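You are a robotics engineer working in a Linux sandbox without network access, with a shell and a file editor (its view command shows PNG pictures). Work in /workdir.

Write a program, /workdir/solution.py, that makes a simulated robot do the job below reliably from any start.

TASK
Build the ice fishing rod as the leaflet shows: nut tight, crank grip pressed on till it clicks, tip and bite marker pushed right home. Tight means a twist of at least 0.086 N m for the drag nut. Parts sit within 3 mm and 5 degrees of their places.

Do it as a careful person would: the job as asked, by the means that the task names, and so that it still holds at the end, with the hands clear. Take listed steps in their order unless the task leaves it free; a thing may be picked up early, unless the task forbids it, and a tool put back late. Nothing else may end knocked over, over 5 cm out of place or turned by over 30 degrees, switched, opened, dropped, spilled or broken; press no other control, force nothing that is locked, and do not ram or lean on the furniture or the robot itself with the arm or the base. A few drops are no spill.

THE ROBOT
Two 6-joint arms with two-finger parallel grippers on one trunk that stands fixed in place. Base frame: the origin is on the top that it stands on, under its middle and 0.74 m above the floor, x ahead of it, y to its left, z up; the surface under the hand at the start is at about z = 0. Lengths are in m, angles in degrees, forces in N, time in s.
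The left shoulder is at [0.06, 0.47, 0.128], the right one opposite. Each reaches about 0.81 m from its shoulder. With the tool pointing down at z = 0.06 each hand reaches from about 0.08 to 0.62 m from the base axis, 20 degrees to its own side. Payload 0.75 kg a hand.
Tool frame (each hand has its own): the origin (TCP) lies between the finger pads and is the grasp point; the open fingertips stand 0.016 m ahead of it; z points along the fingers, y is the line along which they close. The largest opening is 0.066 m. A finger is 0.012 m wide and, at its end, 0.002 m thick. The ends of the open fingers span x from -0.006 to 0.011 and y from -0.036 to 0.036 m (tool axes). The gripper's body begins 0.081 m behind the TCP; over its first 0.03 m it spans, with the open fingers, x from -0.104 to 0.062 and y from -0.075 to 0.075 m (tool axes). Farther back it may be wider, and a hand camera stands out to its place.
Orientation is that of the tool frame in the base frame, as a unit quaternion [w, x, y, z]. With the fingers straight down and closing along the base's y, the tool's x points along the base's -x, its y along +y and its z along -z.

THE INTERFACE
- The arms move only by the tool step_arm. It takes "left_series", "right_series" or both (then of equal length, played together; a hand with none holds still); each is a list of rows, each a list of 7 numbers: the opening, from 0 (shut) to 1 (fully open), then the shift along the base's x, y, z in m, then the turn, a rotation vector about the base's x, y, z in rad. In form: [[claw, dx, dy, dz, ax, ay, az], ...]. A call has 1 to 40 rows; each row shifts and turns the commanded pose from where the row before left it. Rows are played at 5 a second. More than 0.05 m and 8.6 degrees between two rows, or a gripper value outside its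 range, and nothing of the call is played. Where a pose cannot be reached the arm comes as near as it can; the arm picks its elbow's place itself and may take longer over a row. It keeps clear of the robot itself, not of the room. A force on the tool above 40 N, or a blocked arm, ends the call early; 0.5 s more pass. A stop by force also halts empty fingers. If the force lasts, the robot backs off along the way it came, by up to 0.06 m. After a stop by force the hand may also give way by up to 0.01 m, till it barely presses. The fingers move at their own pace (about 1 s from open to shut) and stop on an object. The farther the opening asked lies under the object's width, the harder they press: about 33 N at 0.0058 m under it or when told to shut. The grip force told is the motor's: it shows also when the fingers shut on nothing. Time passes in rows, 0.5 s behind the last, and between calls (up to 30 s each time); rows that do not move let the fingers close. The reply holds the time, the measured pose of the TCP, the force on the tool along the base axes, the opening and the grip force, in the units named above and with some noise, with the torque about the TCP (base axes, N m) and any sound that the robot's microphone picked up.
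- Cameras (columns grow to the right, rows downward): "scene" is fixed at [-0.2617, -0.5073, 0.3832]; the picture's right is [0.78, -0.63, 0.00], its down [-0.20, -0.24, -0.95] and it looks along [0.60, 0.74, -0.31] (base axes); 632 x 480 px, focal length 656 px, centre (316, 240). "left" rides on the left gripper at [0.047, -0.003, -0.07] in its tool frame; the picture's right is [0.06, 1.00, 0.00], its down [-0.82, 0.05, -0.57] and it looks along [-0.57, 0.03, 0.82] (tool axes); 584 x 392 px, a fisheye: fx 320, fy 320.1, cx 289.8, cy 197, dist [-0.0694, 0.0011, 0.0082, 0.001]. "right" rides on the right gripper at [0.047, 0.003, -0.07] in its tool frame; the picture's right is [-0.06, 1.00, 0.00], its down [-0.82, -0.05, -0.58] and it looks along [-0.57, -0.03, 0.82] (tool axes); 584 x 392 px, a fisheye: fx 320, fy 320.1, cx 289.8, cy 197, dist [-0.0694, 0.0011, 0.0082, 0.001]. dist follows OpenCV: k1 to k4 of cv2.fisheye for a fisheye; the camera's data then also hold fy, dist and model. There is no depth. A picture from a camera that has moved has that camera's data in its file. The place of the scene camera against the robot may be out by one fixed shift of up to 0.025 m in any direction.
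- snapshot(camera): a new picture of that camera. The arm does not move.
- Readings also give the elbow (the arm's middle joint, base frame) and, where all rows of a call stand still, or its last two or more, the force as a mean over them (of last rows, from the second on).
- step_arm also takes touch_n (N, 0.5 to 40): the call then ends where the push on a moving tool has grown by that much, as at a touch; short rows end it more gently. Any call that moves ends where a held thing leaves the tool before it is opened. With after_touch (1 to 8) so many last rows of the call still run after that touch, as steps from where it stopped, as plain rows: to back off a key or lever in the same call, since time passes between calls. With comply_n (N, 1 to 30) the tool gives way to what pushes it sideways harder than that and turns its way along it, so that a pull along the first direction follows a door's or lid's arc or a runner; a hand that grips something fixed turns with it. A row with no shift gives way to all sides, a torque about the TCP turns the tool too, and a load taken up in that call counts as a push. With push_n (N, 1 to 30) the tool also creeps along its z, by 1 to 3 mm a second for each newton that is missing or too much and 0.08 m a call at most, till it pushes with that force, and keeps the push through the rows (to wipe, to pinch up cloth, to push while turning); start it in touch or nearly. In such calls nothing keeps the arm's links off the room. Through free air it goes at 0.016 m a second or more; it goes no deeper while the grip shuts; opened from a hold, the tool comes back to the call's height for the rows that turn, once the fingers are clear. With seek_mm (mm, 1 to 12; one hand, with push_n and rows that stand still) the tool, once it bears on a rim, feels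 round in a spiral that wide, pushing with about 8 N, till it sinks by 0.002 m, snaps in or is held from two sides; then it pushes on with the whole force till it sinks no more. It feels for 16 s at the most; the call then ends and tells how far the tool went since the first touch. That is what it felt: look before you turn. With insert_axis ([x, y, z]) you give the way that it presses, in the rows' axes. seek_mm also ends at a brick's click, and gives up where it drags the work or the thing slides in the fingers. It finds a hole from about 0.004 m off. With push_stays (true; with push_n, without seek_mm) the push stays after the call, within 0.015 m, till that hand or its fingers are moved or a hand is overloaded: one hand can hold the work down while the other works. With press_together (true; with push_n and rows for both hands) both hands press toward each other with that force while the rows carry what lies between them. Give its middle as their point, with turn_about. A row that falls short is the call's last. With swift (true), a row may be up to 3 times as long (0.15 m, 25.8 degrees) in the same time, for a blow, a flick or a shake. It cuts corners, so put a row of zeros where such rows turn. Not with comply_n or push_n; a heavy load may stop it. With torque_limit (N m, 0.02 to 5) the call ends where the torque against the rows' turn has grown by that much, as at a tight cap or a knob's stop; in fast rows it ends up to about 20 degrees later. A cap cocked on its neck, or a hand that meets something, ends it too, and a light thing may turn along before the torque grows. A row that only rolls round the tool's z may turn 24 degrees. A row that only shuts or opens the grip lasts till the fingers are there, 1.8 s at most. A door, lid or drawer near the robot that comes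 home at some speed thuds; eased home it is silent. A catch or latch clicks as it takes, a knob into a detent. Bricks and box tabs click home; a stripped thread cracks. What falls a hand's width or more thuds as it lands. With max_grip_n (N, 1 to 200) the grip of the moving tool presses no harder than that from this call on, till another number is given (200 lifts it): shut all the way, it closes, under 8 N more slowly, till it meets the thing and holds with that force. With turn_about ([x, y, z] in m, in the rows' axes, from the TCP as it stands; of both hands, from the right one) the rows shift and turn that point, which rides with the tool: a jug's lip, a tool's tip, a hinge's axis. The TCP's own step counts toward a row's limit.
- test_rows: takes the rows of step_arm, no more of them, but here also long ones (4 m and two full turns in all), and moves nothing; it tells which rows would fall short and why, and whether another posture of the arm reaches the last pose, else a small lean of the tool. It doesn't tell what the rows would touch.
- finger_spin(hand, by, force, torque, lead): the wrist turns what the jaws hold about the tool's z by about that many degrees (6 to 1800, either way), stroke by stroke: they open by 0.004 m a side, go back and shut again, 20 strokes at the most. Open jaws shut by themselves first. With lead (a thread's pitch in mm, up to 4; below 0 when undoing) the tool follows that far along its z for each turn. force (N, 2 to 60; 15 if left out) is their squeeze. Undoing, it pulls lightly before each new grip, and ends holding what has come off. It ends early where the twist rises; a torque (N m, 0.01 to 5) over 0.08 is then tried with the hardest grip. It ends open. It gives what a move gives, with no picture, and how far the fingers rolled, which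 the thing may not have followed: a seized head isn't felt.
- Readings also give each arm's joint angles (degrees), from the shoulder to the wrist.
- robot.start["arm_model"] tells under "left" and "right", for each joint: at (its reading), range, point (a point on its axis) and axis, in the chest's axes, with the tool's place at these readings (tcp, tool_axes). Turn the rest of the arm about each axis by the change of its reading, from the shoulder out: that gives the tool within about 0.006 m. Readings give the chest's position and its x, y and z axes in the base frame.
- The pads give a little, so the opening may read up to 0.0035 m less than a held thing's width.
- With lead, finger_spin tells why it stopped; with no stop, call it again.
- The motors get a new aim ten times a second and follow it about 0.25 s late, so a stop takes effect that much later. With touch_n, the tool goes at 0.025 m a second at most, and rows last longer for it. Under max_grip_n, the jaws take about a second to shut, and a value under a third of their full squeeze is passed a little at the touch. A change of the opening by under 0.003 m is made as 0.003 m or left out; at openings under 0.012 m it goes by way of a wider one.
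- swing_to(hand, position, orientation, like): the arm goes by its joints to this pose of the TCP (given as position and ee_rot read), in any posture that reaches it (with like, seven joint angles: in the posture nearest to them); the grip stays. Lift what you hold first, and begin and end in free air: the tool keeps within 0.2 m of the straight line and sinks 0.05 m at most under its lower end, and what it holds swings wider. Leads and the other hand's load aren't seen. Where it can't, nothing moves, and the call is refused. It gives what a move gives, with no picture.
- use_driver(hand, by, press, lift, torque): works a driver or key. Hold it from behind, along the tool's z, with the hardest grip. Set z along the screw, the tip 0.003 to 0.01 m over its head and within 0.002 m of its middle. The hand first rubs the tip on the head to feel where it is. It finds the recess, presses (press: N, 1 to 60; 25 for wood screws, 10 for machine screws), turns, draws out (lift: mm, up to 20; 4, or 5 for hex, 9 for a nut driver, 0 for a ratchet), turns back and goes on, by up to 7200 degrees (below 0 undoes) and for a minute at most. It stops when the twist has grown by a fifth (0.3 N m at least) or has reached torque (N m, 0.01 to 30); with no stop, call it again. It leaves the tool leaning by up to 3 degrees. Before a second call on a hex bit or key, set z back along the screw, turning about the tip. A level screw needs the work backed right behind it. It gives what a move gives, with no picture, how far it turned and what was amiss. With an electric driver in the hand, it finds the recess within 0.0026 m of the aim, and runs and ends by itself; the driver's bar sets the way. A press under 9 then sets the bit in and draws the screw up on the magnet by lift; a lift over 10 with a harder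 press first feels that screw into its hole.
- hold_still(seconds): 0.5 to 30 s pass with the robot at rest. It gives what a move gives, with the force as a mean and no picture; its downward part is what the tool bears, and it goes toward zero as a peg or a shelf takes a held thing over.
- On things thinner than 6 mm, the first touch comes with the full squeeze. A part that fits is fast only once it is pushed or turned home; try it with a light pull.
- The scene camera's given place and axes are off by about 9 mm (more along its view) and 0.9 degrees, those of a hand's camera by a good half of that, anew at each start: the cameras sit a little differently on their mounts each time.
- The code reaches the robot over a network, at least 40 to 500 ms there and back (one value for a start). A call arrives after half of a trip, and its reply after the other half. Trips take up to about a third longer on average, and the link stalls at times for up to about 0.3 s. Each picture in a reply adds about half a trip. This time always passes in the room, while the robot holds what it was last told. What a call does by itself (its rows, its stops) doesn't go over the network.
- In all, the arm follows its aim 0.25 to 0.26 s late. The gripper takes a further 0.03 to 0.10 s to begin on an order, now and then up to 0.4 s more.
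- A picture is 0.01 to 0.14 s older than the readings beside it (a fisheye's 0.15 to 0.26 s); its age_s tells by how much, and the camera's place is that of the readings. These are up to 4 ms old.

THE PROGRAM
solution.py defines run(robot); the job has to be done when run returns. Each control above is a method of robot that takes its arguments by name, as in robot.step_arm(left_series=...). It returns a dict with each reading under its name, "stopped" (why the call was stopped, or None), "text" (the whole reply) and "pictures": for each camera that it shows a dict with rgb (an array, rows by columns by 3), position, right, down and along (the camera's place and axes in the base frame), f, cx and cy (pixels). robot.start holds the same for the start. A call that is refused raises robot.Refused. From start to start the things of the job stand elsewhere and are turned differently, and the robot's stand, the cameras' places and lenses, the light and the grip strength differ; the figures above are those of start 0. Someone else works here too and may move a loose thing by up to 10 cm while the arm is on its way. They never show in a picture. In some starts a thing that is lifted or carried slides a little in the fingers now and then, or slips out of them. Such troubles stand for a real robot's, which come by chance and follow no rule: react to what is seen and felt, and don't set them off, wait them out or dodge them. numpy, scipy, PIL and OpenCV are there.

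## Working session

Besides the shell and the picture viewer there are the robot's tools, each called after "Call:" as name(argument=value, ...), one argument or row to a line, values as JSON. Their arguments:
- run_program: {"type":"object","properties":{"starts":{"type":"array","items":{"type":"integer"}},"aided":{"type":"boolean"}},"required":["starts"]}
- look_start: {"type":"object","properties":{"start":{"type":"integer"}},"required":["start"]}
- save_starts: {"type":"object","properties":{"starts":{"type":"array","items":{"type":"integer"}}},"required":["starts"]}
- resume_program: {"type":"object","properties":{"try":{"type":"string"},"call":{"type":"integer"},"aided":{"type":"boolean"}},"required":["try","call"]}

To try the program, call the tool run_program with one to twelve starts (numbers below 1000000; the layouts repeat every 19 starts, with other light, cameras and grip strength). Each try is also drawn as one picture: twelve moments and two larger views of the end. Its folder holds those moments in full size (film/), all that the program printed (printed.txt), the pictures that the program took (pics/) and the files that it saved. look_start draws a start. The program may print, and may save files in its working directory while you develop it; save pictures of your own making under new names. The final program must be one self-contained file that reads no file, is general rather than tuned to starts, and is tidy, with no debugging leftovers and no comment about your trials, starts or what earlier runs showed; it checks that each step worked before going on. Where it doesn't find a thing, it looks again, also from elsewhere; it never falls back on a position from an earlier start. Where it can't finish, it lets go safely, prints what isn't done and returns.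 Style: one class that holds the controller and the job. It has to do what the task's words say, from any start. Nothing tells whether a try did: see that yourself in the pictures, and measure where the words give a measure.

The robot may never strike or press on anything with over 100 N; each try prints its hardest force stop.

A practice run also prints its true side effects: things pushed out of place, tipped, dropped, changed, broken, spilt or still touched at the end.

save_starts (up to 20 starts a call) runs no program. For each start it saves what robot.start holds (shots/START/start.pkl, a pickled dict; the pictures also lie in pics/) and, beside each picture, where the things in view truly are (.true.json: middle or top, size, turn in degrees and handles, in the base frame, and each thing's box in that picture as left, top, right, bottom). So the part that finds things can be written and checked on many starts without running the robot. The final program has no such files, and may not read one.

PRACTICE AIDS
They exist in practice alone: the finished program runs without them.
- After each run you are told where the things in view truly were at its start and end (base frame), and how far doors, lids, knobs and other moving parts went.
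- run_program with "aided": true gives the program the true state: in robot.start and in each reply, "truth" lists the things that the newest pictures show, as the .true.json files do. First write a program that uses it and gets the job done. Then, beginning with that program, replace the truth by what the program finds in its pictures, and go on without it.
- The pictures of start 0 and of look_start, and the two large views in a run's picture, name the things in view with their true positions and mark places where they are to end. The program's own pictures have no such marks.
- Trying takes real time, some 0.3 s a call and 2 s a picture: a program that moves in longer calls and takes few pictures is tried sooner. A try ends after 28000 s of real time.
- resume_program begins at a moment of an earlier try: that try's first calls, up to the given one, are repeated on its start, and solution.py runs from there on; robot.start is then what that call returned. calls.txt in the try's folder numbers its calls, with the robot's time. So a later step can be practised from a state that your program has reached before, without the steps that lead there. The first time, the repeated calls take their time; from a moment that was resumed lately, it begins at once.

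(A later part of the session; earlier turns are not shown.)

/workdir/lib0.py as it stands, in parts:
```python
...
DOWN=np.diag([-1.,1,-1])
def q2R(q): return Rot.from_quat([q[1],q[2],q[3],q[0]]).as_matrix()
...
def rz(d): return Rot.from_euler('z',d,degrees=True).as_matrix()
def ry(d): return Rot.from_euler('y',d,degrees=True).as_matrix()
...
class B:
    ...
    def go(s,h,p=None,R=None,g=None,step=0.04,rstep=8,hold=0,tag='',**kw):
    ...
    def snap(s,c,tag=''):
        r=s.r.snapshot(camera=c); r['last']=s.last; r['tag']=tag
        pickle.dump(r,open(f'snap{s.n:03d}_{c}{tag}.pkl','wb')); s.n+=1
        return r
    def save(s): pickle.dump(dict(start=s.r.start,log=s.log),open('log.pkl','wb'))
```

```bash
cd /workdir; python3 -c "import matplotlib; print(matplotlib.__version__)"; python3 -c "import mujoco; print(mujoco.__version__)"; pip list 2>/dev/null | head -40; ls -la --time-style=full-iso runs/004_start0 runs/004_start1 | grep -E "log|solution"
cat > kin0.py <<'E'
import numpy as np
from scipy.spatial.transform import Rotation as Rot
class Kin:
    def __init__(s,start,h):
        m=start['arm_model'][h]; idx=[0,1,3,4,5,6]
        s.at=np.radians(np.array(m['at'])[idx]); c=np.array(start['chest position'])
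        s.pt=np.array(m['point'])[idx]+c; s.ax=np.array(m['axis'])[idx]; s.ax/=np.linalg.norm(s.ax,axis=1)[:,None]
        s.tcp=np.array(m['tcp'])+c; s.R0=Rot.from_matrix(np.array(m['tool_axes']).T).as_matrix()
        s.idx=idx
    def fk(s,q):
        R=np.eye(3); t=np.zeros(3); A=[];P=[]
        for i in range(6):
            A.append(R@s.ax[i]); P.append(R@s.pt[i]+t)
            Ri=Rot.from_rotvec(s.ax[i]*(q[i]-s.at[i])).as_matrix()
            t=R@(s.pt[i]-Ri@s.pt[i])+t; R=R@Ri
        p=R@s.tcp+t; A=np.array(A);P=np.array(P)
        J=np.vstack([np.cross(A,p-P).T,A.T])
        return p,R@s.R0,J
    def ik(s,p,R,q):
        q=q.copy()
        for _ in range(20):
            pp,RR,J=s.fk(q); e=np.r_[p-pp,Rot.from_matrix(R@RR.T).as_rotvec()]
            q+=np.linalg.solve(J.T@J+1e-8*np.eye(6),J.T@e)
            if np.abs(e).max()<1e-7: break
        return q
E
cat > an1.py <<'E'
import pickle,sys
from lib0 import *
from kin0 import *
L=pickle.load(open(sys.argv[1]+'/log.pkl','rb')); K=Kin(L['start'],'left')
D=[];T=[]
for i,e in enumerate(L['log']):
    if e['h']!='left': continue
    r=e['r']; q0=np.radians(np.array(r['left_joint angles'])[K.idx])
    qm=K.ik(np.array(r['left_position']),q2R(r['left_ee_rot']),q0); qc=K.ik(e['p'],e['R'],q0)
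    J=K.fk(qm)[2]; tau=J.T@np.r_[r['left_force'],r['left_torque']]
    D.append(np.degrees(qc-qm)); T.append(tau)
    if len(sys.argv)>2 and (i<110 or e['tag']=='rand'): print(i,e['tag'],((np.array(r['left_position'])-e['p'])*1000).round(1),np.degrees(qc-qm).round(2),tau.round(2),np.degrees(qm-q0).round(2))
D=np.array(D);T=np.array(T)
for j in range(6):
    print(j,np.percentile(D[:,j],[1,10,50,90,99]).round(2),np.polyfit(np.radians(D[:,j]),T[:,j],1).round(2),np.corrcoef(D[:,j],T[:,j])[0,1].round(2))
E
python3 an1.py runs/004_start0 v;python3 an1.py runs/004_start1
```

```text
3.10.0
-rw-r--r-- 1 agent agent 2903897 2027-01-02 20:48:50.874848561 +0000 log.pkl
-rw-r--r-- 1 agent agent    3164 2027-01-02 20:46:00.541784324 +0000 solution.py
-rw-r--r-- 1 agent agent 2904456 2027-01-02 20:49:43.654632745 +0000 log.pkl
-rw-r--r-- 1 agent agent    3164 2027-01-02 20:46:00.886281213 +0000 solution.py
1  [-2.4  6.6  0.1] [-0.15  0.95 -1.51  0.35 -0.05 -0.13] [-0.07  1.28  5.02  0.02  3.42 -0.01] [-0.04 -0.05  0.05 -0.01  0.03 -0.01]
2 ax0 [-3.9  5.4  0.3] [-0.4   0.94 -1.46  0.42  0.06 -0.39] [-0.14  1.86  5.41  0.05  3.36  0.06] [-0.01 -0.01  0.08 -0.08  0.    0.03]
3 ax0 [-3.6  4.3  0.1] [-0.39  0.79 -1.26  0.39  0.11 -0.38] [-0.2   1.12  5.05  0.04  3.27  0.05] [ 0.05 -0.03  0.06 -0.04  0.03 -0.02]
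4 ax0 [-4.   3.8  0.2] [-0.5   0.76 -1.19  0.5   0.12 -0.51] [0.21 0.91 4.37 0.23 2.88 0.03] [ 0.03 -0.06 -0.03 -0.15  0.11 -0.01]
5 ax0 [-4.   4.1  0. ] [-0.49  0.81 -1.31  0.5   0.19 -0.5 ] [-0.26  1.96  5.76  0.01  3.47  0.08] [ 0.09  0.03 -0.03 -0.06  0.12  0.05]
6 ax0 [-3.7  4.6 -0.2] [-0.43  0.87 -1.46  0.5   0.27 -0.44] [0.42 1.4  5.34 0.28 3.39 0.05] [ 0.1   0.   -0.01 -0.06  0.13  0.06]
7 ax0 [-3.7  4.1 -0.2] [-0.43  0.86 -1.43  0.46  0.38 -0.43] [0.08 1.67 5.28 0.18 3.12 0.08] [-0.02 -0.04 -0.07 -0.02  0.11  0.02]
8 ax0 [-3.8  3.5  0.4] [-0.43  0.94 -1.44  0.37  0.52 -0.41] [-0.11  1.64  5.47  0.06  3.26  0.07] [-0.05  0.03  0.01  0.07  0.06 -0.12]
9 ax0 [-2.8  3.8 -0.1] [-0.3   0.9  -1.48  0.37  0.6  -0.39] [0.34 1.88 5.71 0.25 3.32 0.05] [-0.    0.01  0.01  0.07  0.07  0.04]
10 ax0 [-0.8  3.8 -0.1] [-0.07  0.76 -1.25  0.37  0.51 -0.17] [-0.55  0.44  2.6  -0.16  1.76 -0.03] [-0.    0.01  0.01  0.07  0.07  0.04]
11 ax0 [ 0.4  3.4 -0.1] [ 0.04  0.6  -0.99  0.37  0.41  0.06] [-0.12  0.41  2.2   0.03  1.34  0.02] [ 0.01  0.02 -0.01  0.07  0.08 -0.07]
12 ax0 [0.6 2.6 0.2] [ 0.03  0.45 -0.69  0.37  0.26  0.05] [-0.43 -0.33  1.06 -0.15  0.87 -0.05] [-0.05  0.03 -0.08  0.07  0.14 -0.03]
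13 ax0 [ 1.2  2.2 -0.1] [ 0.08  0.32 -0.54  0.37  0.24  0.1 ] [-0.1  -0.58 -0.54  0.01 -0.17 -0.03] [ 0.02  0.02 -0.    0.07  0.08 -0.05]
14 ax0 [ 1.   1.4 -0.2] [ 0.02  0.19 -0.34  0.37  0.17  0.04] [-0.36 -1.95 -3.13 -0.1  -1.39  0.02] [ 0.01  0.01  0.02  0.07  0.06 -0.07]
15 ax0 [ 1.4  2.  -1.4] [ 0.06  0.06 -0.38  0.46  0.11  0.05] [-0.82 -1.64 -3.42 -0.26 -1.66  0.04] [ 0.    0.   -0.02 -0.01  0.03 -0.05]
16 ax0 [ 0.7  1.5 -2. ] [-0.02 -0.11 -0.21  0.39 -0.02 -0.  ] [-0.45 -1.73 -3.12 -0.13 -1.37 -0.  ] [ 0.    0.04 -0.07  0.06  0.09 -0.07]
17 ax0 [ 0.6  1.6 -3.3] [-0.02 -0.16 -0.4   0.39  0.2  -0.01] [-0.21 -1.94 -4.09 -0.03 -2.01 -0.  ] [-0.06 -0.05  0.13  0.06 -0.03 -0.13]
18 ax0 [ 0.   1.5 -4.5] [-0.13 -0.35 -0.33  0.46  0.11 -0.14] [ 0.08 -1.46 -3.96  0.06 -2.14 -0.02] [-0.02  0.01 -0.02 -0.02  0.09  0.03]
19 ax0 [ 0.   1.8 -5.8] [-0.13 -0.44 -0.45  0.5   0.2  -0.15] [-0.09 -0.9  -3.52  0.01 -2.03 -0.02] [ 0.01 -0.03  0.   -0.06 -0.09 -0.03]
20 ax0 [-0.2  1.7 -7. ] [-0.13 -0.61 -0.41  0.42  0.19 -0.13] [-0.33 -1.43 -4.45 -0.14 -2.5  -0.02] [ 0.04  0.02  0.07  0.02 -0.05 -0.02]
21 ax0 [-0.1  2.  -8. ] [-0.14 -0.76 -0.36  0.5   0.08 -0.16] [-0.13 -0.88 -4.51 -0.05 -2.82 -0.02] [-0.02  0.04 -0.07 -0.06  0.08  0.04]
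22 ax0 [-0.2  2.2 -9.5] [-0.14 -0.81 -0.59  0.49  0.35 -0.16] [-0.21 -0.9  -4.54 -0.04 -2.79 -0.01] [ 0.02 -0.04  0.06 -0.05 -0.16 -0.02]
23 ax0 [ 0.2  2.1 -9.6] [-0.08 -1.03 -0.26  0.45 -0.02 -0.09] [-0.07 -0.55 -4.55  0.03 -3.03 -0.01] [-0.01  0.06 -0.07 -0.01  0.13 -0.06]
24 ax0 [  0.5   2.5 -10.8] [-0.05 -1.11 -0.36  0.49  0.06 -0.07] [-0.46 -0.34 -4.73 -0.12 -3.22 -0.04] [-0.01  0.03  0.02 -0.04 -0.02 -0.05]
25 ax0 [ -0.3   2.5 -11.9] [-0.15 -1.21 -0.44  0.52  0.12 -0.18] [-0.48 -0.54 -4.98 -0.18 -3.3  -0.03] [ 0.03 -0.   -0.01 -0.07  0.05  0.01]
26 ax0 [ -2.3   2.4 -11.8] [-0.39 -1.1  -0.59  0.51  0.16 -0.42] [ 0.02 -0.37 -4.39  0.04 -2.96 -0.01] [ 0.04  0.01 -0.05 -0.07  0.07  0.01]
27 ax0 [ -3.1   2.7 -12.1] [-0.46 -0.94 -0.91  0.48  0.43 -0.6 ] [ 0.39  0.45 -2.37  0.2  -2.06  0.01] [ 0.07 -0.03  0.07 -0.04 -0.12  0.05]
28 ax0 [ -3.3   3.5 -12. ] [-0.45 -0.77 -1.15  0.49  0.51 -0.59] [ 0.2   1.03 -0.75  0.21 -1.02  0.08] [ 0.03 -0.07  0.12 -0.04 -0.13  0.11]
29 ax0 [ -3.1   4.2 -11.9] [-0.4  -0.65 -1.33  0.49  0.57 -0.54] [ 0.22  2.05  1.36  0.16 -0.04  0.03] [ 0.04 -0.07  0.1  -0.05 -0.11  0.13]
30 ax0 [ -3.5   4.7 -12. ] [-0.43 -0.54 -1.53  0.5   0.66 -0.45] [0.2  2.6  3.04 0.18 0.92 0.05] [ 0.04 -0.06  0.1  -0.06 -0.12  0.01]
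31 ax0 [-4.   3.7 -9.9] [-0.49 -0.41 -1.31  0.43  0.53 -0.5 ] [0.31 3.29 4.2  0.26 1.44 0.05] [ 0.07 -0.05  0.07  0.02 -0.01 -0.08]
32 ax0 [-3.8  4.1 -9.4] [-0.45 -0.32 -1.36  0.43  0.49 -0.46] [0.72 2.78 3.77 0.38 1.33 0.03] [-0.   -0.02  0.01  0.01  0.01 -0.05]
33 ax0 [-3.4  5.  -9.4] [-0.37 -0.18 -1.58  0.44  0.58 -0.37] [0.6  3.   4.01 0.35 1.46 0.08] [-0.02 -0.02  0.02  0.    0.   -0.07]
34 ax1 [-2.4  3.2 -9.2] [-0.33 -0.56 -0.93  0.44  0.31 -0.33] [ 0.3   0.46 -0.84  0.18 -0.84  0.03] [-0.04 -0.01  0.05  0.    0.05 -0.09]
35 ax1 [ -2.4   1.9 -10. ] [-0.4  -0.91 -0.53  0.48  0.14 -0.42] [ 0.38 -0.62 -4.84  0.18 -3.17  0.04] [ 0.05 -0.02  0.03 -0.04 -0.01 -0.09]
36 ax1 [ -2.2   2.  -12.5] [-0.38 -1.3  -0.42  0.49  0.06 -0.52] [-0.03 -0.15 -5.23  0.04 -3.69  0.03] [ 0.04  0.01 -0.11 -0.05  0.06  0.02]
37 ax1 [ -2.2   1.5 -13. ] [-0.4  -1.42 -0.33  0.5   0.09 -0.43] [ 0.21 -0.49 -5.44  0.16 -3.65  0.05] [-0.02 -0.03 -0.02 -0.06  0.11 -0.05]
38 ax1 [ -2.5   1.7 -12.4] [-0.43 -1.33 -0.36  0.5   0.03 -0.57] [-0.08 -0.36 -5.09 -0.03 -3.44  0.02] [ 0.02 -0.07  0.07 -0.06  0.06  0.11]
39 ax1 [ -2.    1.1 -12.6] [-0.4  -1.48 -0.16  0.5  -0.01 -0.55] [ 0.5  -0.35 -5.38  0.25 -3.65  0.01] [ 0.    0.03 -0.06 -0.06  0.1   0.09]
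40 ax1 [ -2.1   0.8 -12.5] [-0.41 -1.45 -0.2   0.47  0.11 -0.43] [ 0.84 -0.44 -5.49  0.44 -3.63  0.06] [ 0.02 -0.05  0.03 -0.02 -0.02 -0.11]
41 ax1 [ -2.7   1.9 -12.2] [-0.43 -1.21 -0.54  0.47  0.2  -0.57] [ 0.38 -0.33 -5.38  0.21 -3.61  0.03] [ 0.06 -0.05  0.03 -0.02 -0.02  0.04]
42 ax1 [ -2.7   4.  -12.3] [-0.36 -0.92 -1.02  0.51  0.28 -0.4 ] [ 0.23  2.11  0.78  0.15 -0.54  0.01] [ 0.07  0.01 -0.04 -0.07  0.1  -0.05]
43 ax1 [ -2.4   5.6 -11.4] [-0.24 -0.53 -1.45  0.47  0.44 -0.26] [-0.17  3.25  3.63  0.03  0.91  0.  ] [ 0.04 -0.03 -0.07 -0.03  0.05 -0.09]
44 ax1 [-1.8  5.5 -9.4] [-0.15 -0.15 -1.64  0.42  0.72 -0.15] [-0.58  2.69  3.8  -0.2   1.35 -0.01] [ 0.04 -0.05  0.06  0.03 -0.02 -0.11]
45 ax1 [-0.8  5.1 -5.8] [-0.09  0.19 -1.46  0.51  0.6  -0.12] [-0.26  2.41  4.47 -0.03  1.99  0.  ] [-0.04 -0.04  0.01 -0.07 -0.09 -0.06]
46 ax1 [-1.3  4.9 -3.6] [-0.17  0.48 -1.49  0.54  0.59 -0.2 ] [-0.78  1.63  4.65 -0.33  2.5  -0.05] [ 0.03  0.03 -0.03 -0.1   0.13  0.01]
47 ax1 [-0.9  5.2 -0.7] [-0.06  0.89 -1.56  0.42  0.57 -0.06] [-0.32  1.81  5.29 -0.08  2.92 -0.02] [ 0.   -0.02 -0.04  0.03  0.06 -0.05]
48 ax1 [-0.7  5.   0.9] [-0.07  1.03 -1.47  0.49  0.49 -0.09] [-0.28  1.48  5.57 -0.08  3.31 -0.03] [ 0.    0.01 -0.11 -0.04  0.07 -0.04]
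49 ax1 [-0.9  4.9  0.8] [-0.05  0.99 -1.44  0.38  0.46 -0.04] [-0.41  1.43  5.12 -0.16  3.   -0.03] [-0.03  0.   -0.02  0.07  0.02 -0.1 ]
50 ax1 [-0.9  4.6  0.9] [-0.07  0.95 -1.35  0.38  0.41 -0.05] [-0.64  1.66  5.48 -0.22  3.19  0.01] [-0.03  0.01 -0.    0.07  0.09 -0.11]
51 ax1 [-0.5  4.8  0.7] [-0.01  0.95 -1.4   0.37  0.46  0.01] [-0.35  1.45  5.54 -0.1   3.35 -0.02] [-0.   -0.02 -0.05  0.07  0.07 -0.08]
52 ax1 [-0.2  5.1  0.4] [ 0.03  0.98 -1.51  0.37  0.54  0.05] [-0.41  1.78  5.44 -0.09  3.18  0.  ] [-0.07  0.02 -0.04  0.07  0.02 -0.14]
53 ax1 [-0.4  4.5  0.6] [-0.06  0.92 -1.38  0.49  0.51 -0.07] [-0.57  1.71  5.71 -0.22  3.44 -0.01] [ 0.01  0.05 -0.07 -0.04  0.09 -0.04]
54 ax1 [-0.4  4.8  0.5] [-0.03  1.05 -1.62  0.45  0.72 -0.03] [-0.3   1.57  5.38 -0.06  3.24  0.02] [-0.04 -0.01  0.05 -0.   -0.08 -0.  ]
55 ax1 [ 0.   4.  -0.3] [-0.04  0.77 -1.32  0.48  0.59 -0.04] [-0.15  1.75  5.66 -0.03  3.39 -0.05] [-0.06  0.05  0.03 -0.04 -0.02 -0.01]
56 ax1 [-0.7  4.1  0.7] [-0.11  0.88 -1.32  0.48  0.48 -0.11] [-0.27  1.76  5.6  -0.05  3.38 -0.03] [-0.    0.01  0.01 -0.04  0.05 -0.06]
57 ax1 [-0.2  4.4  0.2] [-0.04  0.89 -1.43  0.48  0.58 -0.04] [-0.2   1.63  5.37 -0.05  3.25 -0.02] [ 0.01 -0.01 -0.01 -0.04 -0.01 -0.05]
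58 ax1 [-0.2  2.4  0.1] [-0.09  0.4  -0.64  0.41  0.14 -0.07] [-0.71  0.09  1.15 -0.22  0.81  0.  ] [-0.02  0.1  -0.17  0.03  0.18 -0.09]
59 ax1 [-0.8  1.  -1.2] [-0.23  0.04 -0.3   0.45  0.05 -0.22] [ 0.24 -1.73 -3.19  0.14 -1.48 -0.  ] [ 0.04  0.08 -0.09 -0.01  0.03 -0.02]
60 ax1 [-1.   0.5 -3.9] [-0.29 -0.25 -0.35  0.49  0.29 -0.3 ] [-0.21 -1.   -3.24 -0.03 -1.86  0.06] [ 0.02 -0.    0.09 -0.05 -0.15 -0.03]
61 ax1 [-1.7  0.3 -6.2] [-0.4  -0.69 -0.1   0.54 -0.   -0.42] [ 0.2  -1.21 -4.28  0.07 -2.54 -0.  ] [ 0.05  0.06 -0.06 -0.09 -0.    0.01]
62 ax1 [-2.4  0.4 -9.4] [-0.48 -1.04 -0.16  0.54  0.05 -0.5 ] [ 0.47 -0.91 -4.57  0.28 -2.91  0.06] [ 0.04  0.04  0.01 -0.1   0.01  0.01]
63 ax1 [ -2.5   0.9 -12.8] [-0.41 -1.33 -0.37  0.4   0.26 -0.41] [ 0.35 -0.74 -5.27  0.19 -3.54  0.05] [-0.   -0.04  0.12  0.04 -0.13 -0.07]
64 ax1 [ -3.    1.  -14.1] [-0.5  -1.5  -0.36  0.48  0.2  -0.52] [-0.04 -0.8  -5.52  0.06 -3.65  0.12] [ 0.   -0.04  0.   -0.04  0.   -0.04]
65 ax1 [ -2.2   1.5 -14. ] [-0.39 -1.46 -0.42  0.49  0.22 -0.41] [ 0.58 -0.47 -5.49  0.28 -3.86 -0.01] [ 0.01 -0.04  0.05 -0.04 -0.04 -0.03]
66 ax2 [ -2.5   1.7 -14. ] [-0.4  -1.32 -0.64  0.45  0.42 -0.41] [ 0.52 -0.29 -4.59  0.26 -3.52  0.04] [ 0.02  0.02 -0.05 -0.    0.1  -0.03]
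67 ax2 [ -2.7   2.2 -15.6] [-0.42 -1.37 -0.89  0.48  0.6  -0.44] [ 0.06  1.51 -2.4   0.05 -2.76  0.01] [ 0.04 -0.04 -0.04 -0.04  0.15 -0.  ]
68 ax2 [ -2.8   3.1 -16.8] [-0.38 -1.42 -1.04  0.45  0.55 -0.39] [ 0.01  2.07 -0.43  0.07 -1.54  0.06] [-0.    0.02 -0.13 -0.01  0.13 -0.05]
69 ax2 [ -3.3   4.2 -18.4] [-0.38 -1.44 -1.34  0.42  0.61 -0.38] [ 0.3   3.66  2.14  0.22 -0.35  0.06] [-0.    0.04 -0.07  0.02  0.   -0.06]
70 ax2 [ -2.9   4.9 -18.6] [-0.31 -1.33 -1.55  0.42  0.72 -0.3 ] [0.2  4.39 3.08 0.18 0.06 0.01] [-0.08 -0.06  0.    0.02  0.03 -0.14]
71 ax2 [ -3.1   4.8 -18.5] [-0.35 -1.38 -1.45  0.46  0.55 -0.35] [ 0.06  4.22  2.88  0.06 -0.03  0.01] [-0.03  0.   -0.05 -0.02  0.03 -0.09]
72 ax2 [ -2.9   5.2 -18.5] [-0.3  -1.23 -1.69  0.42  0.75 -0.28] [ 0.14  3.38  2.28  0.12 -0.11  0.04] [ 0.01 -0.04  0.04  0.02 -0.03 -0.05]
73 ax2 [ -2.6   5.1 -18.7] [-0.27 -1.26 -1.68  0.42  0.77 -0.25] [-0.34  3.3   2.27 -0.07 -0.08 -0.  ] [-0.02 -0.1   0.08  0.02 -0.11 -0.09]
74 ax2 [ -2.5   4.8 -16.3] [-0.27 -1.21 -1.28  0.42  0.33 -0.25] [-0.58  3.07  2.71 -0.19  0.57  0.03] [-0.02 -0.06  0.03  0.02 -0.   -0.09]
75 ax2 [ -2.6   4.1 -14.3] [-0.32 -1.07 -1.11  0.45  0.27 -0.31] [ 0.39  1.03 -1.43  0.14 -1.38 -0.02] [ 0.04 -0.11  0.11 -0.01 -0.08 -0.02]
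76 ax2 [ -2.    3.2 -12.3] [-0.32 -1.09 -0.69  0.52  0.01 -0.33] [ 0.41  0.76 -1.94  0.22 -1.65  0.04] [ 0.03 -0.   -0.06 -0.08  0.04 -0.01]
77 ax2 [ -1.6   2.1 -10.5] [-0.31 -0.98 -0.49  0.52  0.07 -0.33] [-0.07 -0.43 -3.85 -0.01 -2.56 -0.  ] [ 0.03 -0.01 -0.01 -0.07  0.04 -0.01]
78 ax2 [-1.5  1.3 -9. ] [-0.28 -0.85 -0.41  0.4   0.18 -0.27] [-0.32 -0.5  -4.29 -0.06 -2.85  0.02] [ 0.   -0.05  0.05  0.04 -0.1  -0.07]
79 ax2 [-1.7  2.  -9. ] [-0.28 -0.72 -0.63  0.4   0.27 -0.27] [ 0.17 -0.99 -5.02  0.14 -3.16  0.05] [-0.   -0.09  0.1   0.04 -0.12 -0.07]
80 ax2 [-1.3  1.8 -7.5] [-0.27 -0.61 -0.51  0.47  0.18 -0.28] [ 0.25 -1.43 -4.87  0.16 -2.84  0.04] [-0.01 -0.1   0.11 -0.03 -0.07 -0.06]
81 ax2 [-1.5  1.4 -7.1] [-0.29 -0.58 -0.47  0.43  0.23 -0.29] [ 0.12 -0.86 -4.13  0.07 -2.56 -0.  ] [ 0.01 -0.03  0.01  0.01 -0.05 -0.05]
82 ax2 [-1.5  1.9 -6.6] [-0.27 -0.47 -0.56  0.43  0.2  -0.28] [ 0.29 -0.56 -2.81  0.16 -1.7   0.03] [-0.01 -0.03  0.02  0.01  0.05 -0.06]
83 ax2 [-1.3  1.1 -4.8] [-0.3  -0.36 -0.37  0.47  0.16 -0.31] [-0.21 -2.02 -4.38 -0.04 -2.18  0.03] [ 0.01 -0.04  0.06 -0.02 -0.05 -0.03]
84 ax2 [-1.4  1.4 -4.6] [-0.32 -0.2  -0.6   0.54  0.37 -0.36] [ 0.29 -1.67 -3.99  0.14 -2.03  0.01] [ 0.04 -0.09  0.11 -0.09 -0.09  0.02]
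85 ax2 [-1.6  1.8 -4.3] [-0.33 -0.1  -0.7   0.54  0.37 -0.37] [ 0.12 -1.93 -4.23  0.11 -2.11  0.02] [ 0.05 -0.08  0.03 -0.1  -0.12  0.03]
86 ax2 [-1.5  1.5 -2.7] [-0.32  0.   -0.54  0.5   0.23 -0.35] [ 0.21 -1.75 -3.65  0.12 -1.74  0.03] [ 0.03 -0.07  0.09 -0.06 -0.1   0.  ]
87 ax2 [-1.2  1.2 -1.7] [-0.28  0.06 -0.43  0.46  0.17 -0.3 ] [ 0.33 -1.72 -3.41  0.18 -1.57  0.02] [-0.01 -0.01 -0.01 -0.02  0.03 -0.04]
88 ax2 [-1.4  1.5 -1.6] [-0.29  0.13 -0.53  0.46  0.19 -0.31] [ 0.15 -2.01 -3.55  0.1  -1.54  0.02] [ 0.    0.04 -0.1  -0.02  0.18 -0.03]
89 ax2 [-1.6  1.4 -0.5] [-0.3   0.26 -0.52  0.42  0.16 -0.31] [-0.45 -2.11 -3.61 -0.14 -1.54  0.03] [ 0.01  0.03 -0.1   0.02  0.19 -0.03]
90 ax2 [-1.8  1.7 -2.7] [-0.31  0.19 -0.85  0.42  0.56 -0.32] [0.46 0.35 1.14 0.26 0.46 0.05] [ 0.03 -0.03  0.02  0.02  0.01 -0.02]
91 ax2 [-2.1  2.8 -4.7] [-0.28  0.12 -1.14  0.39  0.67 -0.29] [-0.03  0.95  1.78  0.02  0.69 -0.01] [ 0.   -0.07  0.1   0.06  0.04 -0.05]
92 ax2 [-2.2  3.9 -6.7] [-0.32 -0.07 -1.22  0.55  0.51 -0.37] [0.09 1.9  3.04 0.1  1.21 0.03] [ 0.03  0.01 -0.03 -0.11  0.12  0.03]
93 ax2 [-2.7  4.7 -8.4] [-0.33 -0.16 -1.42  0.52  0.54 -0.37] [0.18 3.   4.17 0.16 1.55 0.04] [ 0.05 -0.02 -0.05 -0.07  0.11  0.03]
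94 ax2 [-2.8  5.  -9.7] [-0.3  -0.27 -1.51  0.44  0.59 -0.31] [-0.23  2.8   3.67 -0.    1.24  0.04] [ 0.01 -0.02 -0.08 -0.    0.1  -0.03]
95 ax2 [ -2.5   5.  -10.2] [-0.26 -0.31 -1.55  0.44  0.66 -0.28] [0.12 2.56 3.43 0.09 1.18 0.  ] [-0.02 -0.09  0.03 -0.   -0.05 -0.06]
96 ax2 [ -2.7   5.5 -11.9] [-0.28 -0.36 -1.79  0.48  0.86 -0.31] [-0.57  2.8   3.51 -0.13  1.14  0.05] [-0.   -0.14  0.15 -0.04 -0.11 -0.03]
97 ax2 [ -2.8   4.4 -11.8] [-0.34 -0.53 -1.49  0.48  0.73 -0.36] [-0.25  3.04  3.72 -0.05  1.17  0.02] [ 0.06 -0.07  0.12 -0.04 -0.15  0.02]
98 rot [-2.6  4.6 -9.4] [-0.21 -0.17 -1.6   0.24  0.77 -0.17] [-0.03  2.49  3.81  0.02  1.51  0.01] [ 0.03  0.01 -0.08 -0.05  0.04 -0.01]
99 rot [-1.6  4.9 -7. ] [-0.11  0.31 -1.9   0.3   1.11 -0.08] [-0.34  2.51  4.4  -0.09  1.92 -0.02] [ 0.03 -0.02 -0.01 -0.05  0.03  0.06]
100 rot [-1.4  4.4 -2.1] [-0.15  0.75 -1.65  0.4   0.82 -0.14] [-0.21  2.18  5.43  0.06  2.93 -0.03] [-0.04 -0.   -0.09  0.02  0.05 -0.04]
101 rot [-1.4  3.9  0.2] [-0.13  0.94 -1.49  0.31  0.71 -0.1 ] [-0.3   1.89  5.85 -0.05  3.41 -0.04] [ 0.05 -0.03  0.03 -0.03 -0.01 -0.03]
102 rot [-1.4  2.3  0.4] [-0.18  0.47 -0.69  0.28  0.11 -0.25] [-0.14 -1.43 -1.95 -0.12 -0.62  0.03] [ 0.   -0.02  0.05  0.04 -0.04 -0.02]
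103 rot [-1.3  1.8 -3.9] [-0.29 -0.06 -0.69  0.52  0.34 -0.31] [-0.1  -1.55 -3.89 -0.14 -2.03 -0.02] [ 0.01  0.05 -0.12  0.04  0.1  -0.12]
104 rot [-2.4  1.5 -7.4] [-0.42 -0.41 -0.81  0.49  0.55 -0.44] [ 0.06 -1.39 -4.67 -0.07 -2.74  0.04] [ 0.04 -0.05  0.02  0.01 -0.04 -0.04]
105 rot [ -1.9   1.9 -10.5] [-0.37 -0.87 -0.68  0.55  0.4  -0.4 ] [ 0.74 -0.84 -5.06  0.18 -3.3  -0.02] [-0.02 -0.04  0.02 -0.01 -0.02 -0.04]
106 rot [ -2.1   2.  -11.7] [-0.43 -1.3  -0.22  0.65 -0.22 -0.49] [-0.14 -0.6  -5.05 -0.14 -3.36  0.01] [ 0.04 -0.04  0.07  0.04 -0.04 -0.02]
107 rot [ -2.    2.6 -13.6] [-0.4  -1.32 -0.57  0.67  0.14 -0.47] [ 0.2   0.73 -3.59 -0.02 -2.95 -0.01] [ 0.01 -0.07  0.03 -0.02 -0.12 -0.02]
108 rot [ -2.2   2.  -13.4] [-0.4  -1.43 -0.34  0.57 -0.02 -0.45] [ 0.15 -0.41 -5.37  0.03 -3.64  0.01] [ 0.01 -0.08  0.11  0.04 -0.09 -0.02]
109 rot [ -2.2   1.3 -13.8] [-0.4  -1.45 -0.39  0.5   0.25 -0.43] [ 0.49 -0.35 -5.37  0.17 -3.67  0.01] [ 0.    0.   -0.03 -0.03  0.01 -0.04]
291 rand [-1.   5.  -1.3] [ 0.39  0.93 -1.68 -0.39  0.86  0.14] [-0.37  1.33  4.58  0.02  2.49  0.04] [ 0.05  0.04 -0.09  0.01  0.12  0.1 ]
292 rand [-1.9  1.2 -3.8] [-0.42 -0.28 -0.34  0.6  -0.05 -0.21] [-0.23 -0.58 -4.76  0.15 -2.53 -0.06] [-0.04 -0.02 -0.01 -0.01  0.03 -0.02]
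293 rand [-1.4  5.1 -0.3] [ 0.32  1.54 -2.57 -0.34  1.46 -0.18] [-0.02  1.46  5.24 -0.14  3.55  0.07] [ 0.01  0.01  0.04 -0.06 -0.01  0.02]
294 rand [ 1.5  1.8 -6.7] [ 0.46 -0.97 -0.08 -0.26 -0.04  0.42] [-0.55 -0.33 -4.78 -0.18 -2.86  0.01] [ 0.   -0.03 -0.    0.01 -0.04  0.05]
295 rand [-3.6  2.5 -4.4] [-0.67  0.11 -1.02  0.82  0.16 -0.14] [ 0.41  2.23  3.69 -0.05  1.21 -0.05] [ 0.    0.01 -0.05 -0.05  0.03  0.07]
296 rand [-2.1  1.  -7.3] [-0.45 -0.82 -0.29  0.6  -0.07 -0.9 ] [-0.12  0.15 -3.99  0.08 -2.66  0.05] [ 0.03 -0.02  0.01  0.03  0.    0.06]
297 rand [ 1.6 -3.8 -1.6] [-0.22 -0.92  0.63 -0.01  0.12 -0.55] [ 0.1  -0.28 -4.24  0.21 -2.89  0.02] [-0.01 -0.07  0.01  0.08  0.   -0.02]
298 rand [-2.2  3.5  1.5] [-0.31  0.89 -1.    0.54  0.17 -0.37] [-0.88  1.26  5.02 -0.01  2.66  0.02] [ 0.03 -0.01 -0.1  -0.03  0.03  0.11]
299 rand [ 0.1 -1.   0.8] [-0.29 -0.15  0.34  0.3  -0.16 -0.69] [-0.31 -0.36 -4.47  0.35 -2.98  0.01] [ 0.02 -0.02  0.08  0.   -0.1  -0.05]
300 rand [-2.6  6.4  3.2] [-0.25  1.35 -1.2   0.53 -0.29 -0.39] [-0.65  0.72  4.34 -0.03  2.84 -0.  ] [ 0.08 -0.02  0.04 -0.03 -0.09 -0.04]
301 rand [-4.3  4.3  2.9] [-0.44  1.43 -1.54  0.25  0.46 -0.52] [-0.27  1.48  5.18  0.27  2.75  0.05] [ 0.01  0.05 -0.01 -0.06  0.11  0.03]
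302 rand [-0.   1.6 -1.1] [ 0.24  0.04 -0.28 -0.12  0.05  0.37] [ 0.68 -0.33 -4.34  0.15 -2.83  0.03] [-0.03  0.03 -0.04 -0.02  0.05 -0.  ]
303 rand [-3.7  4.7  3.7] [-0.17  1.77 -1.18  0.16  0.1   0.52] [ 0.14  0.76  4.17  0.25  1.84 -0.06] [-0.04 -0.07  0.06  0.09 -0.   -0.09]
304 rand [-3.5  3.7  1. ] [-0.15  1.04 -1.28  0.11  0.3   0.1 ] [-0.2   1.71  5.28 -0.06  2.68 -0.06] [ 0.   -0.06 -0.   -0.11  0.04 -0.02]
305 rand [-1.9 -1.  -2.7] [-0.71 -0.88  0.38  0.55 -0.76 -0.57] [ 0.48 -0.06 -4.19 -0.1  -2.49 -0.03] [-0.04 -0.02 -0.02  0.07  0.06  0.13]
306 rand [-4.8  1.8  3.6] [-0.61  1.44 -1.07  0.51  0.21 -0.68] [ 0.32  1.    4.63 -0.07  2.19  0.01] [-0.03  0.02 -0.06 -0.03  0.08  0.06]
307 rand [0.6 1.2 0.2] [ 0.21 -0.22  0.26  0.07 -0.57  0.15] [-0.06 -0.49 -3.93  0.05 -1.94  0.02] [ 0.02  0.02 -0.    0.1  -0.06 -0.04]
308 rand [-4.3  3.6  4.1] [-0.11  1.51 -0.97 -0.12 -0.15 -0.14] [0.25 0.94 4.55 0.52 2.14 0.01] [ 0.   -0.02  0.02 -0.1  -0.05  0.07]
309 rand [-0.2  0.3  0.4] [-0.01 -0.23  0.34  0.06 -0.6  -0.73] [-0.75 -0.1  -4.36 -0.   -2.55  0.03] [-0.03 -0.1   0.02  0.09 -0.1  -0.  ]
310 rand [-6.9  2.4  2.7] [-0.34  1.51 -1.52 -0.42  0.46 -0.07] [0.86 0.95 4.4  0.05 2.28 0.05] [ 0.02 -0.05  0.09  0.01 -0.06  0.06]
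311 rand [-0.4 -0.1 -5. ] [-0.14 -0.81  0.07  0.16 -0.29 -0.12] [-0.19 -0.18 -4.01 -0.17 -2.56 -0.05] [0.02 0.04 0.   0.04 0.11 0.05]
312 rand [-5.3  4.2  2. ] [-0.25  1.47 -1.85 -0.08  0.63 -0.09] [ 0.21  1.44  5.18 -0.01  2.91  0.  ] [-0.01  0.01 -0.01  0.06  0.06 -0.04]
313 rand [-2.5 -2.7 -6. ] [-0.58 -0.61 -0.35  0.08  0.73 -0.19] [ 0.1  -0.27 -4.49  0.03 -3.27 -0.06] [ 0.05 -0.05  0.11 -0.   -0.18 -0.05]
314 rand [-5.6  4.5 -1.5] [-0.4   0.93 -1.55  0.45  0.2  -0.24] [ 0.99  1.43  3.9  -0.04  2.26 -0.07] [ 0.03 -0.02  0.   -0.15 -0.01  0.06]
315 rand [ 0.4 -0.6  0. ] [-0.25 -0.48  0.51  0.39 -0.59 -0.17] [-0.26 -0.15 -3.88 -0.3  -2.29 -0.03] [-0.01  0.03 -0.1  -0.07  0.1  -0.05]
316 rand [-3.   4.5  2.1] [-0.49  1.14 -1.14  0.5   0.1  -0.52] [-0.67  0.96  4.38  0.    2.17  0.01] [ 0.01  0.01 -0.03  0.04  0.02 -0.01]
317 rand [-6.   3.4  1. ] [-0.39  1.47 -2.04 -0.03  0.88 -0.61] [ 0.1   1.56  5.51 -0.05  3.31 -0.  ] [-0.02 -0.06  0.05 -0.01 -0.04 -0.01]
318 rand [-2.  -0.5  0.6] [-0.23 -0.12  0.24 -0.24 -0.58  0.68] [ 0.61 -0.07 -4.13  0.07 -2.88 -0.01] [ 0.02 -0.04  0.01  0.03 -0.04 -0.06]
319 rand [-4.3  7.8  2.3] [-0.23  1.48 -1.45  0.78 -0.42  0.09] [-0.25  1.19  4.87 -0.02  2.98 -0.04] [ 0.    0.   -0.   -0.09 -0.06  0.13]
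320 rand [-4.   1.2  0.8] [-0.59  0.62 -0.61  0.48 -0.1  -0.59] [ 0.53  1.42  3.64 -0.01  1.34  0.05] [-0.05  0.02 -0.1   0.05  0.09  0.02]
0 [-0.59 -0.4   0.    0.58  0.73] [-13.91   0.03] -0.26
1 [-1.45 -0.94  0.18  1.33  1.52] [6.47 0.54] 0.07
2 [-1.84 -1.46 -0.84 -0.14  0.34] [-352.86   -4.53] -0.86
3 [-0.76 -0.52  0.1   0.51  0.77] [3.84 0.01] 0.19
4 [-0.72 -0.37  0.08  0.59  1.  ] [101.52  -0.18] 0.32
5 [-0.69 -0.46  0.05  0.87  1.16] [-1.86  0.01] -0.48
0 [-0.73 -0.56 -0.23  0.19  0.36] [-10.83  -0.03] -0.17
1 [-1.63 -1.07  0.21  1.39  1.68] [8.85 0.5 ] 0.1
2 [-1.47 -1.11 -0.56  0.2   0.81] [-365.79   -2.64] -0.87
3 [-0.17 -0.01  0.62  0.88  1.2 ] [ 4.89 -0.02] 0.21
4 [-1.24 -0.65 -0.33  0.11  0.35] [183.46   0.96] 0.48
5 [-1.24 -0.82 -0.39  0.09  0.53] [-2.96 -0.02] -0.51Traceback (most recent call last):
  File "<string>", line 1, in <module>
    import matplotlib; print(matplotlib.__version__)
    ^^^^^^^^^^^^^^^^^
ModuleNotFoundError: No module named 'matplotlib'
```

```bash
cd /workdir; cat > an1.py <<'E'
import pickle,sys
from lib0 import *
from kin0 import *
L=pickle.load(open(sys.argv[1]+'/log.pkl','rb')); K=Kin(L['start'],'left')
D=[];T=[];Q=[]
for i,e in enumerate(L['log']):
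    if e['h']!='left': continue
    r=e['r']; q0=np.radians(np.array(r['left_joint angles'])[K.idx])
    p=np.array(r['left_position']);R=q2R(r['left_ee_rot'])
    qm=K.ik(p,R,q0); qc=K.ik(e['p'],e['R'],q0)
    J=K.fk(qm)[2]; F=np.array(r['left_force']); w=-0.1997*R[:,2]
    tau=J.T@np.r_[F,np.cross(w,F)]
    tau[3:]=(J[3:].T@np.array(r['left_torque']))[3:]
    D.append(np.degrees(qc-qm)); T.append(tau);Q.append(np.degrees(qm))
D=np.array(D);T=np.array(T);Q=np.array(Q)
for sl in (slice(0,145),slice(145,290),slice(290,None)):
  print(sl)
  for j in range(6):
    pf=np.polyfit(np.radians(D[sl,j]),T[sl,j],1)
    dq=np.diff(Q[:,j],prepend=Q[0,j])[sl]; d=D[sl,j]
    up=d[dq>0.15];dn=d[dq<-0.15]
    print(j,pf.round(2),np.corrcoef(D[sl,j],T[sl,j])[0,1].round(2),'up',len(up),np.mean(up).round(2),np.std(up).round(2),'dn',len(dn),np.mean(dn).round(2),np.std(dn).round(2),'tau',T[sl,j][dq>0.15].mean().round(2),T[sl,j][dq<-0.15].mean().round(2))
E
python3 an1.py runs/004_start0 2>/dev/null;python3 an1.py runs/004_start1 2>/dev/null
```

```text
slice(0, 145, None)
0 [-89.14  -0.39] -0.68 up 22 -0.06 0.08 dn 19 -0.41 0.05 tau -0.39 0.38
1 [-127.27    0.35] -0.97 up 16 0.9 0.09 dn 13 -1.38 0.09 tau -1.66 3.35
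2 [-206.77   -3.07] -0.94 up 41 -0.45 0.17 dn 38 -1.42 0.23 tau -1.71 2.18
3 [-10.71   0.11] -0.4 up 15 0.6 0.17 dn 14 0.33 0.15 tau -0.07 0.06
4 [-47.13   0.3 ] -0.76 up 42 0.57 0.2 dn 43 0.22 0.15 tau -0.28 0.29
5 [-5.31 -0.01] -0.59 up 33 -0.03 0.11 dn 35 -0.46 0.1 tau -0.02 0.03
slice(145, 290, None)
0 [-80.62   0.59] -0.73 up 31 0.62 0.07 dn 28 0.23 0.12 tau -0.36 0.36
1 [-117.94    1.71] -0.97 up 12 1.4 0.04 dn 16 -0.31 0.07 tau -1.15 2.32
2 [-236.92   -2.28] -0.95 up 30 -0.13 0.1 dn 30 -1.07 0.15 tau -1.89 2.31
3 [-5.14 -0.08] -0.22 up 20 -0.38 0.18 dn 18 -0.55 0.16 tau -0.06 0.04
4 [-49.45  -0.17] -0.75 up 28 0.06 0.15 dn 29 -0.44 0.15 tau -0.3 0.29
5 [-3.63  0.03] -0.49 up 40 0.87 0.17 dn 36 0.5 0.2 tau -0.03 0.0
slice(290, None, None)
0 [-18.38  -0.04] -0.3 up 12 -0.08 0.35 dn 18 -0.34 0.21 tau -0.29 0.25
1 [-109.88    1.3 ] -0.95 up 15 1.31 0.3 dn 13 -0.5 0.34 tau -1.32 2.42
2 [-108.89   -0.87] -0.84 up 13 0.11 0.33 dn 17 -1.39 0.46 tau -1.62 2.18
3 [-2.58  0.  ] -0.21 up 15 0.3 0.28 dn 13 0.15 0.37 tau -0.06 0.06
4 [-17.09  -0.08] -0.57 up 16 0.4 0.41 dn 13 -0.32 0.28 tau -0.29 0.16
5 [-1.55 -0.01] -0.27 up 17 -0.05 0.34 dn 13 -0.41 0.34 tau -0.02 0.03
slice(0, 145, None)
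0 [-82.15  -0.61] -0.56 up 19 -0.27 0.08 dn 21 -0.55 0.07 tau -0.22 0.23
1 [-116.14    0.04] -0.96 up 17 0.89 0.08 dn 11 -1.52 0.13 tau -1.69 3.2
2 [-197.7    -1.23] -0.9 up 42 0.05 0.28 dn 41 -0.94 0.18 tau -1.9 2.42
3 [-13.74   0.25] -0.5 up 15 0.96 0.18 dn 15 0.75 0.17 tau -0.07 0.07
4 [-52.87  -0.23] -0.77 up 35 -0.01 0.16 dn 40 -0.5 0.18 tau -0.38 0.38
5 [-4.35 -0.03] -0.48 up 28 -0.42 0.12 dn 30 -0.85 0.15 tau -0.02 0.03
slice(145, 290, None)
0 [-62.49   0.08] -0.59 up 35 0.2 0.13 dn 37 -0.08 0.13 tau -0.3 0.27
1 [-118.83    2.03] -0.95 up 14 1.49 0.29 dn 19 -0.17 0.17 tau -1.13 2.37
2 [-219.24   -1.62] -0.92 up 33 0.02 0.19 dn 26 -1.01 0.16 tau -1.95 2.53
3 [-7.78 -0.02] -0.27 up 19 0.16 0.22 dn 16 0.02 0.11 tau -0.08 0.09
4 [-56.87  -0.33] -0.76 up 29 -0.05 0.2 dn 32 -0.56 0.17 tau -0.36 0.36
5 [-4.06 -0.02] -0.55 up 41 0.13 0.18 dn 45 -0.27 0.21 tau -0.03 0.01
slice(290, None, None)
0 [-7.14  0.03] -0.15 up 11 -0.24 0.38 dn 19 -0.5 0.27 tau -0.16 0.22
1 [-100.03    1.13] -0.91 up 15 1.22 0.32 dn 12 -0.58 0.47 tau -1.2 2.47
2 [-119.78   -0.09] -0.83 up 13 0.48 0.49 dn 17 -0.94 0.46 tau -1.81 2.42
3 [-5.08  0.05] -0.35 up 16 0.77 0.3 dn 13 0.57 0.35 tau -0.07 0.06
4 [-21.13  -0.28] -0.63 up 16 -0.18 0.45 dn 13 -0.84 0.47 tau -0.37 0.24
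5 [-1.18 -0.02] -0.22 up 17 -0.43 0.46 dn 13 -0.73 0.4 tau -0.03 0.02
```

```bash
cd /workdir; cat lib0.py > solution.py; cat >> solution.py <<'E'
def run(robot):
    b=B(robot); b.quiet=True
    T={t['name']:t for t in robot.start['truth']}
    def view(h,target,az,tilt,ang,tipz,tag):
        R=rz(az)@ry(-tilt)@DOWN
        d=R@np.array([-np.sin(np.radians(ang)),0,np.cos(np.radians(ang))])
        camz=tipz+(R@np.array([0.047,0,-0.086]))[2]
        cam=np.array(target)-d*(target[2]-camz)/d[2]
        p=cam-R@np.array([0.047,0,-0.07])
        if np.linalg.norm(p-b.p[h])>0.06:
            b.go(h,b.p[h]+[0,0,0.04]); b.go(h,p+[0,0,0.04],R)
        r=b.go(h,p,R,hold=2,tag=tag)
        e=np.array(r[h+'_position'])-p
        if np.linalg.norm(e)>0.025: print('FAR',tag,az,tilt,e); b.p[h]=np.array(r[h+'_position']); b.R[h]=q2R(r[h+'_ee_rot'])
        r=b.snap(h,tag)
        for t in r['truth']: T[t['name']]=t
    b.go('right',[0.2,-0.35,0.2],DOWN,hold=2)
    b.go('left',[0.25,0.2,0.15],DOWN,hold=2)
    def at(n,x=0,z=None):
        t=T[n]; c=np.array(t['centre'])+rz(t['yaw'])@[x,0,0]
        if z is not None: c[2]=z
        return c
    for az,tilt,ang,z in ((0,0,20,0.12),(0,0,15,0.06),(0,35,15,0.06),(0,45,25,0.055),(-60,40,20,0.06),(-110,40,20,0.06),(-150,25,20,0.06),(-70,0,15,0.06),(40,20,20,0.06)):
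        view('left',at('rod handle',0.03),az,tilt,ang,z,'handle')
    for az,tilt,ang,z in ((0,0,15,0.035),(0,40,15,0.035),(-60,45,25,0.035)):
        view('left',at('drag nut'),az,tilt,ang,z,'nut')
    for az,tilt,ang,z in ((0,0,15,0.03),(-13,20,15,0.03),(-60,40,20,0.03),(-103,40,20,0.03),(-150,30,15,0.03),(60,0,30,0.03)):
        view('left',at('crank grip'),az,tilt,ang,z,'crank')
    for az,tilt,ang,z in ((0,0,15,0.08),(0,0,15,0.045),(0,40,15,0.045),(-45,45,25,0.045),(-80,0,15,0.045)):
        view('left',at('parts board',0.04,0.018),az,tilt,ang,z,'board')
    b.go('left',b.p['left']+[0,0,0.08]); b.go('left',[0.25,0.35,0.2],DOWN)
    b.go('right',[0.25,-0.15,0.15],DOWN)
    for az,tilt,ang,z in ((0,0,15,0.045),(0,40,15,0.045),(60,45,25,0.045),(100,30,20,0.045)):
        view('right',at('red line spool'),az,tilt,ang,z,'spool')
    for az,tilt,ang,z in ((0,0,15,0.11),(0,0,10,0.05),(0,35,10,0.05),(45,45,15,0.05),(90,40,20,0.05),(90,0,15,0.05)):
        view('right',at('bite marker'),az,tilt,ang,z,'marker')
    for az,tilt,ang,z in ((0,10,10,0.05),(30,40,15,0.05),(90,20,15,0.05)):
        view('right',at('yellow rod tip',-0.07),az,tilt,ang,z,'tip')
    view('right',at('yellow rod tip',0.07),0,10,10,0.05,'tip')
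    for az,tilt,ang,z in ((108,45,25,0.05),(108,45,35,0.04),(70,45,25,0.05)):
        view('right',at('rod handle',0.117,0.014),az,tilt,ang,z,'socket')
    b.save()
E
```

```text
(no output)
```

Call:
run_program(
  starts=[1],
  aided=true,
)

```text
start 1: the program ran to its end; ended at 190 s after 123 calls; force stops 0; side effects: none; picture: runs/005_start1/film.png
truly, at the start (base frame, m): rod handle middle [0.242, 0.128, 0.02], turned -72.0 degrees; cork washer middle [0.39, 0.199, 0.02], turned -85.0 degrees; red line spool middle [0.203, -0.101, 0.012], turned -161.0 degrees; brass washer middle [0.395, 0.144, 0.019], turned -85.0 degrees; yellow rod tip middle [0.364, -0.133, 0.02], turned -90.0 degrees; bite marker middle [0.32, -0.122, 0.02], turned -90.0 degrees; drag nut middle [0.285, 0.288, 0.007], turned 32.0 degrees; crank grip middle [0.165, 0.341, 0.006], turned 77.0 degrees; tip rest middle [0.342, -0.118, 0.011], turned -90.0 degrees; leaflet middle [0.549, 0.165, 0.133], turned -88.0 degrees; woolly hat middle [0.571, 0.548, 0.093], turned -75.0 degrees; parts board middle [0.389, 0.214, 0.012], turned -85.0 degrees
truly, at the end (base frame, m): rod handle middle [0.242, 0.128, 0.02], turned -72.0 degrees; cork washer middle [0.389, 0.202, 0.02], turned -91.0 degrees; red line spool middle [0.203, -0.101, 0.012], turned -161.0 degrees; brass washer middle [0.394, 0.145, 0.019], turned -85.0 degrees; yellow rod tip middle [0.364, -0.133, 0.02], turned -90.0 degrees; bite marker middle [0.32, -0.122, 0.02], turned -90.0 degrees; drag nut middle [0.285, 0.288, 0.007], turned 32.0 degrees; crank grip middle [0.165, 0.341, 0.006], turned 77.0 degrees; tip rest middle [0.342, -0.118, 0.011], turned -90.0 degrees; parts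 board middle [0.387, 0.215, 0.012], turned -85.0 degrees; leaflet middle [0.549, 0.165, 0.133], turned -88.0 degrees; woolly hat middle [0.571, 0.548, 0.093], turned -75.0 degrees
 arm would meet the robot's body; short by 0.005 m and 7.0 degrees)"]
FAR crank -60 40 [ 0.02397509 -0.01865582  0.00414329]
left t 73.7 cmd [0.17   0.3628 0.0423] err [  7.8 -21.1   4.1] [28.5 20.7 94.1] F [5.5, -10.5, -0.5] w 0.066 None ["left hand out of reach, approached as far as the arm can: row 1 (row 1: the arm would meet the robot's body; short by 0.002 m and 8.0 degrees)"]
left t 80.2 cmd [0.1567 0.3267 0.046 ] err [ 12.9 -14.4   3.4] [   9.7  -40.1 -164.7] F [8.5, -11.5, -2.5] w 0.066 None ["left hand out of reach, approached as far as the arm can: row 8 (row 8: the arm would meet the robot's body; short by 0.001 m and 6.0 degrees)"]
left t 95.9 cmd [0.343  0.2227 0.0963] err [ 38.  -47.1 -10. ] [  55.5  -62.6 -120.2] F [11.8, -10.6, -3.2] w 0.066 None ['left hand out of reach, approached as far as the arm can: row 3 (row 3: joint 6 at its end (1 is at the shoulder); short by 0.008 m and 5.0 degrees)']
left t 97.1 cmd [0.343  0.2227 0.0563] err [ 37.9 -47.4  25.9] [  56.5  -63.3 -119. ] F [3.5, -1.3, 6.7] w 0.066 None ['left hand out of reach, approached as far as the arm can: row 1 (row 1: joint 6 at its end (1 is at the shoulder); short by 0.021 m and 1.0 degrees)']
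FAR board -45 45 [ 0.0379441  -0.04738254  0.02588629]
right t 154.6 cmd [ 0.32   -0.1061  0.066 ] err [-2.3 -9.7  6.2] [4.7 1.9 0. ] F [-7.8, -11.1, -0.8] w 0.066 None ['right hand out of reach, approached as far as the arm can: row 5 (row 5: joint 4 at its end (1 is at the shoulder); short by 0.005 m and 4.0 degrees)']
right t 158.5 cmd [ 0.3837 -0.063   0.1058] err [-51.3 -42.2  -4.4] [-0.2  5.5 68.3] F [-3.7, -4.1, -3.7] w 0.066 None ['right hand out of reach, approached as far as the arm can: row 4 (row 4: joint 4 at its end (1 is at the shoulder); short by 0.006 m and 8.0 degrees)']
FAR tip 0 10 [-0.04866686 -0.0409      0.01094308]
right t 162.5 cmd [ 0.3529 -0.0694  0.0623] err [-10.7 -28.2  -9.2] [-16.5  19.5  28. ] F [10.2, 12.6, -2.6] w 0.066 None ['right hand out of reach, approached as far as the arm can: row 3 (row 3: joint 4 at its end (1 is at the shoulder); short by 0.007 m and 8.0 degrees)']
FAR tip 30 40 [-0.01072739 -0.02820722 -0.00915671]
right t 170.0 cmd [ 0.3837 -0.203   0.1058] err [-11.2  79.8  -0.3] [ 5.4 -4.1 49. ] F [10.7, 12.4, -0.5] w 0.066 None ['right hand out of reach, approached as far as the arm can: row 6 (row 6: joint 4, 6 at its end (1 is at the shoulder); short by 0.005 m and 4.0 degrees)']
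FAR tip 0 10 [-0.01026686  0.0786      0.01734308]
```

```bash
cd /workdir/runs/005_start1; ls pics/*.png | wc -l; ls *.pkl | tr '\n' ' '
```

```text
43
log.pkl snap000_lefthandle.pkl snap001_lefthandle.pkl snap002_lefthandle.pkl snap003_lefthandle.pkl snap004_lefthandle.pkl snap005_lefthandle.pkl snap006_lefthandle.pkl snap007_lefthandle.pkl snap008_lefthandle.pkl snap009_leftnut.pkl snap010_leftnut.pkl snap011_leftnut.pkl snap012_leftcrank.pkl snap013_leftcrank.pkl snap014_leftcrank.pkl snap015_leftcrank.pkl snap016_leftcrank.pkl snap017_leftcrank.pkl snap018_leftboard.pkl snap019_leftboard.pkl snap020_leftboard.pkl snap021_leftboard.pkl snap022_leftboard.pkl snap023_rightspool.pkl snap024_rightspool.pkl snap025_rightspool.pkl snap026_rightspool.pkl snap027_rightmarker.pkl snap028_rightmarker.pkl snap029_rightmarker.pkl snap030_rightmarker.pkl snap031_rightmarker.pkl snap032_rightmarker.pkl snap033_righttip.pkl snap034_righttip.pkl snap035_righttip.pkl snap036_righttip.pkl snap037_rightsocket.pkl snap038_rightsocket.pkl snap039_rightsocket.pkl 
```

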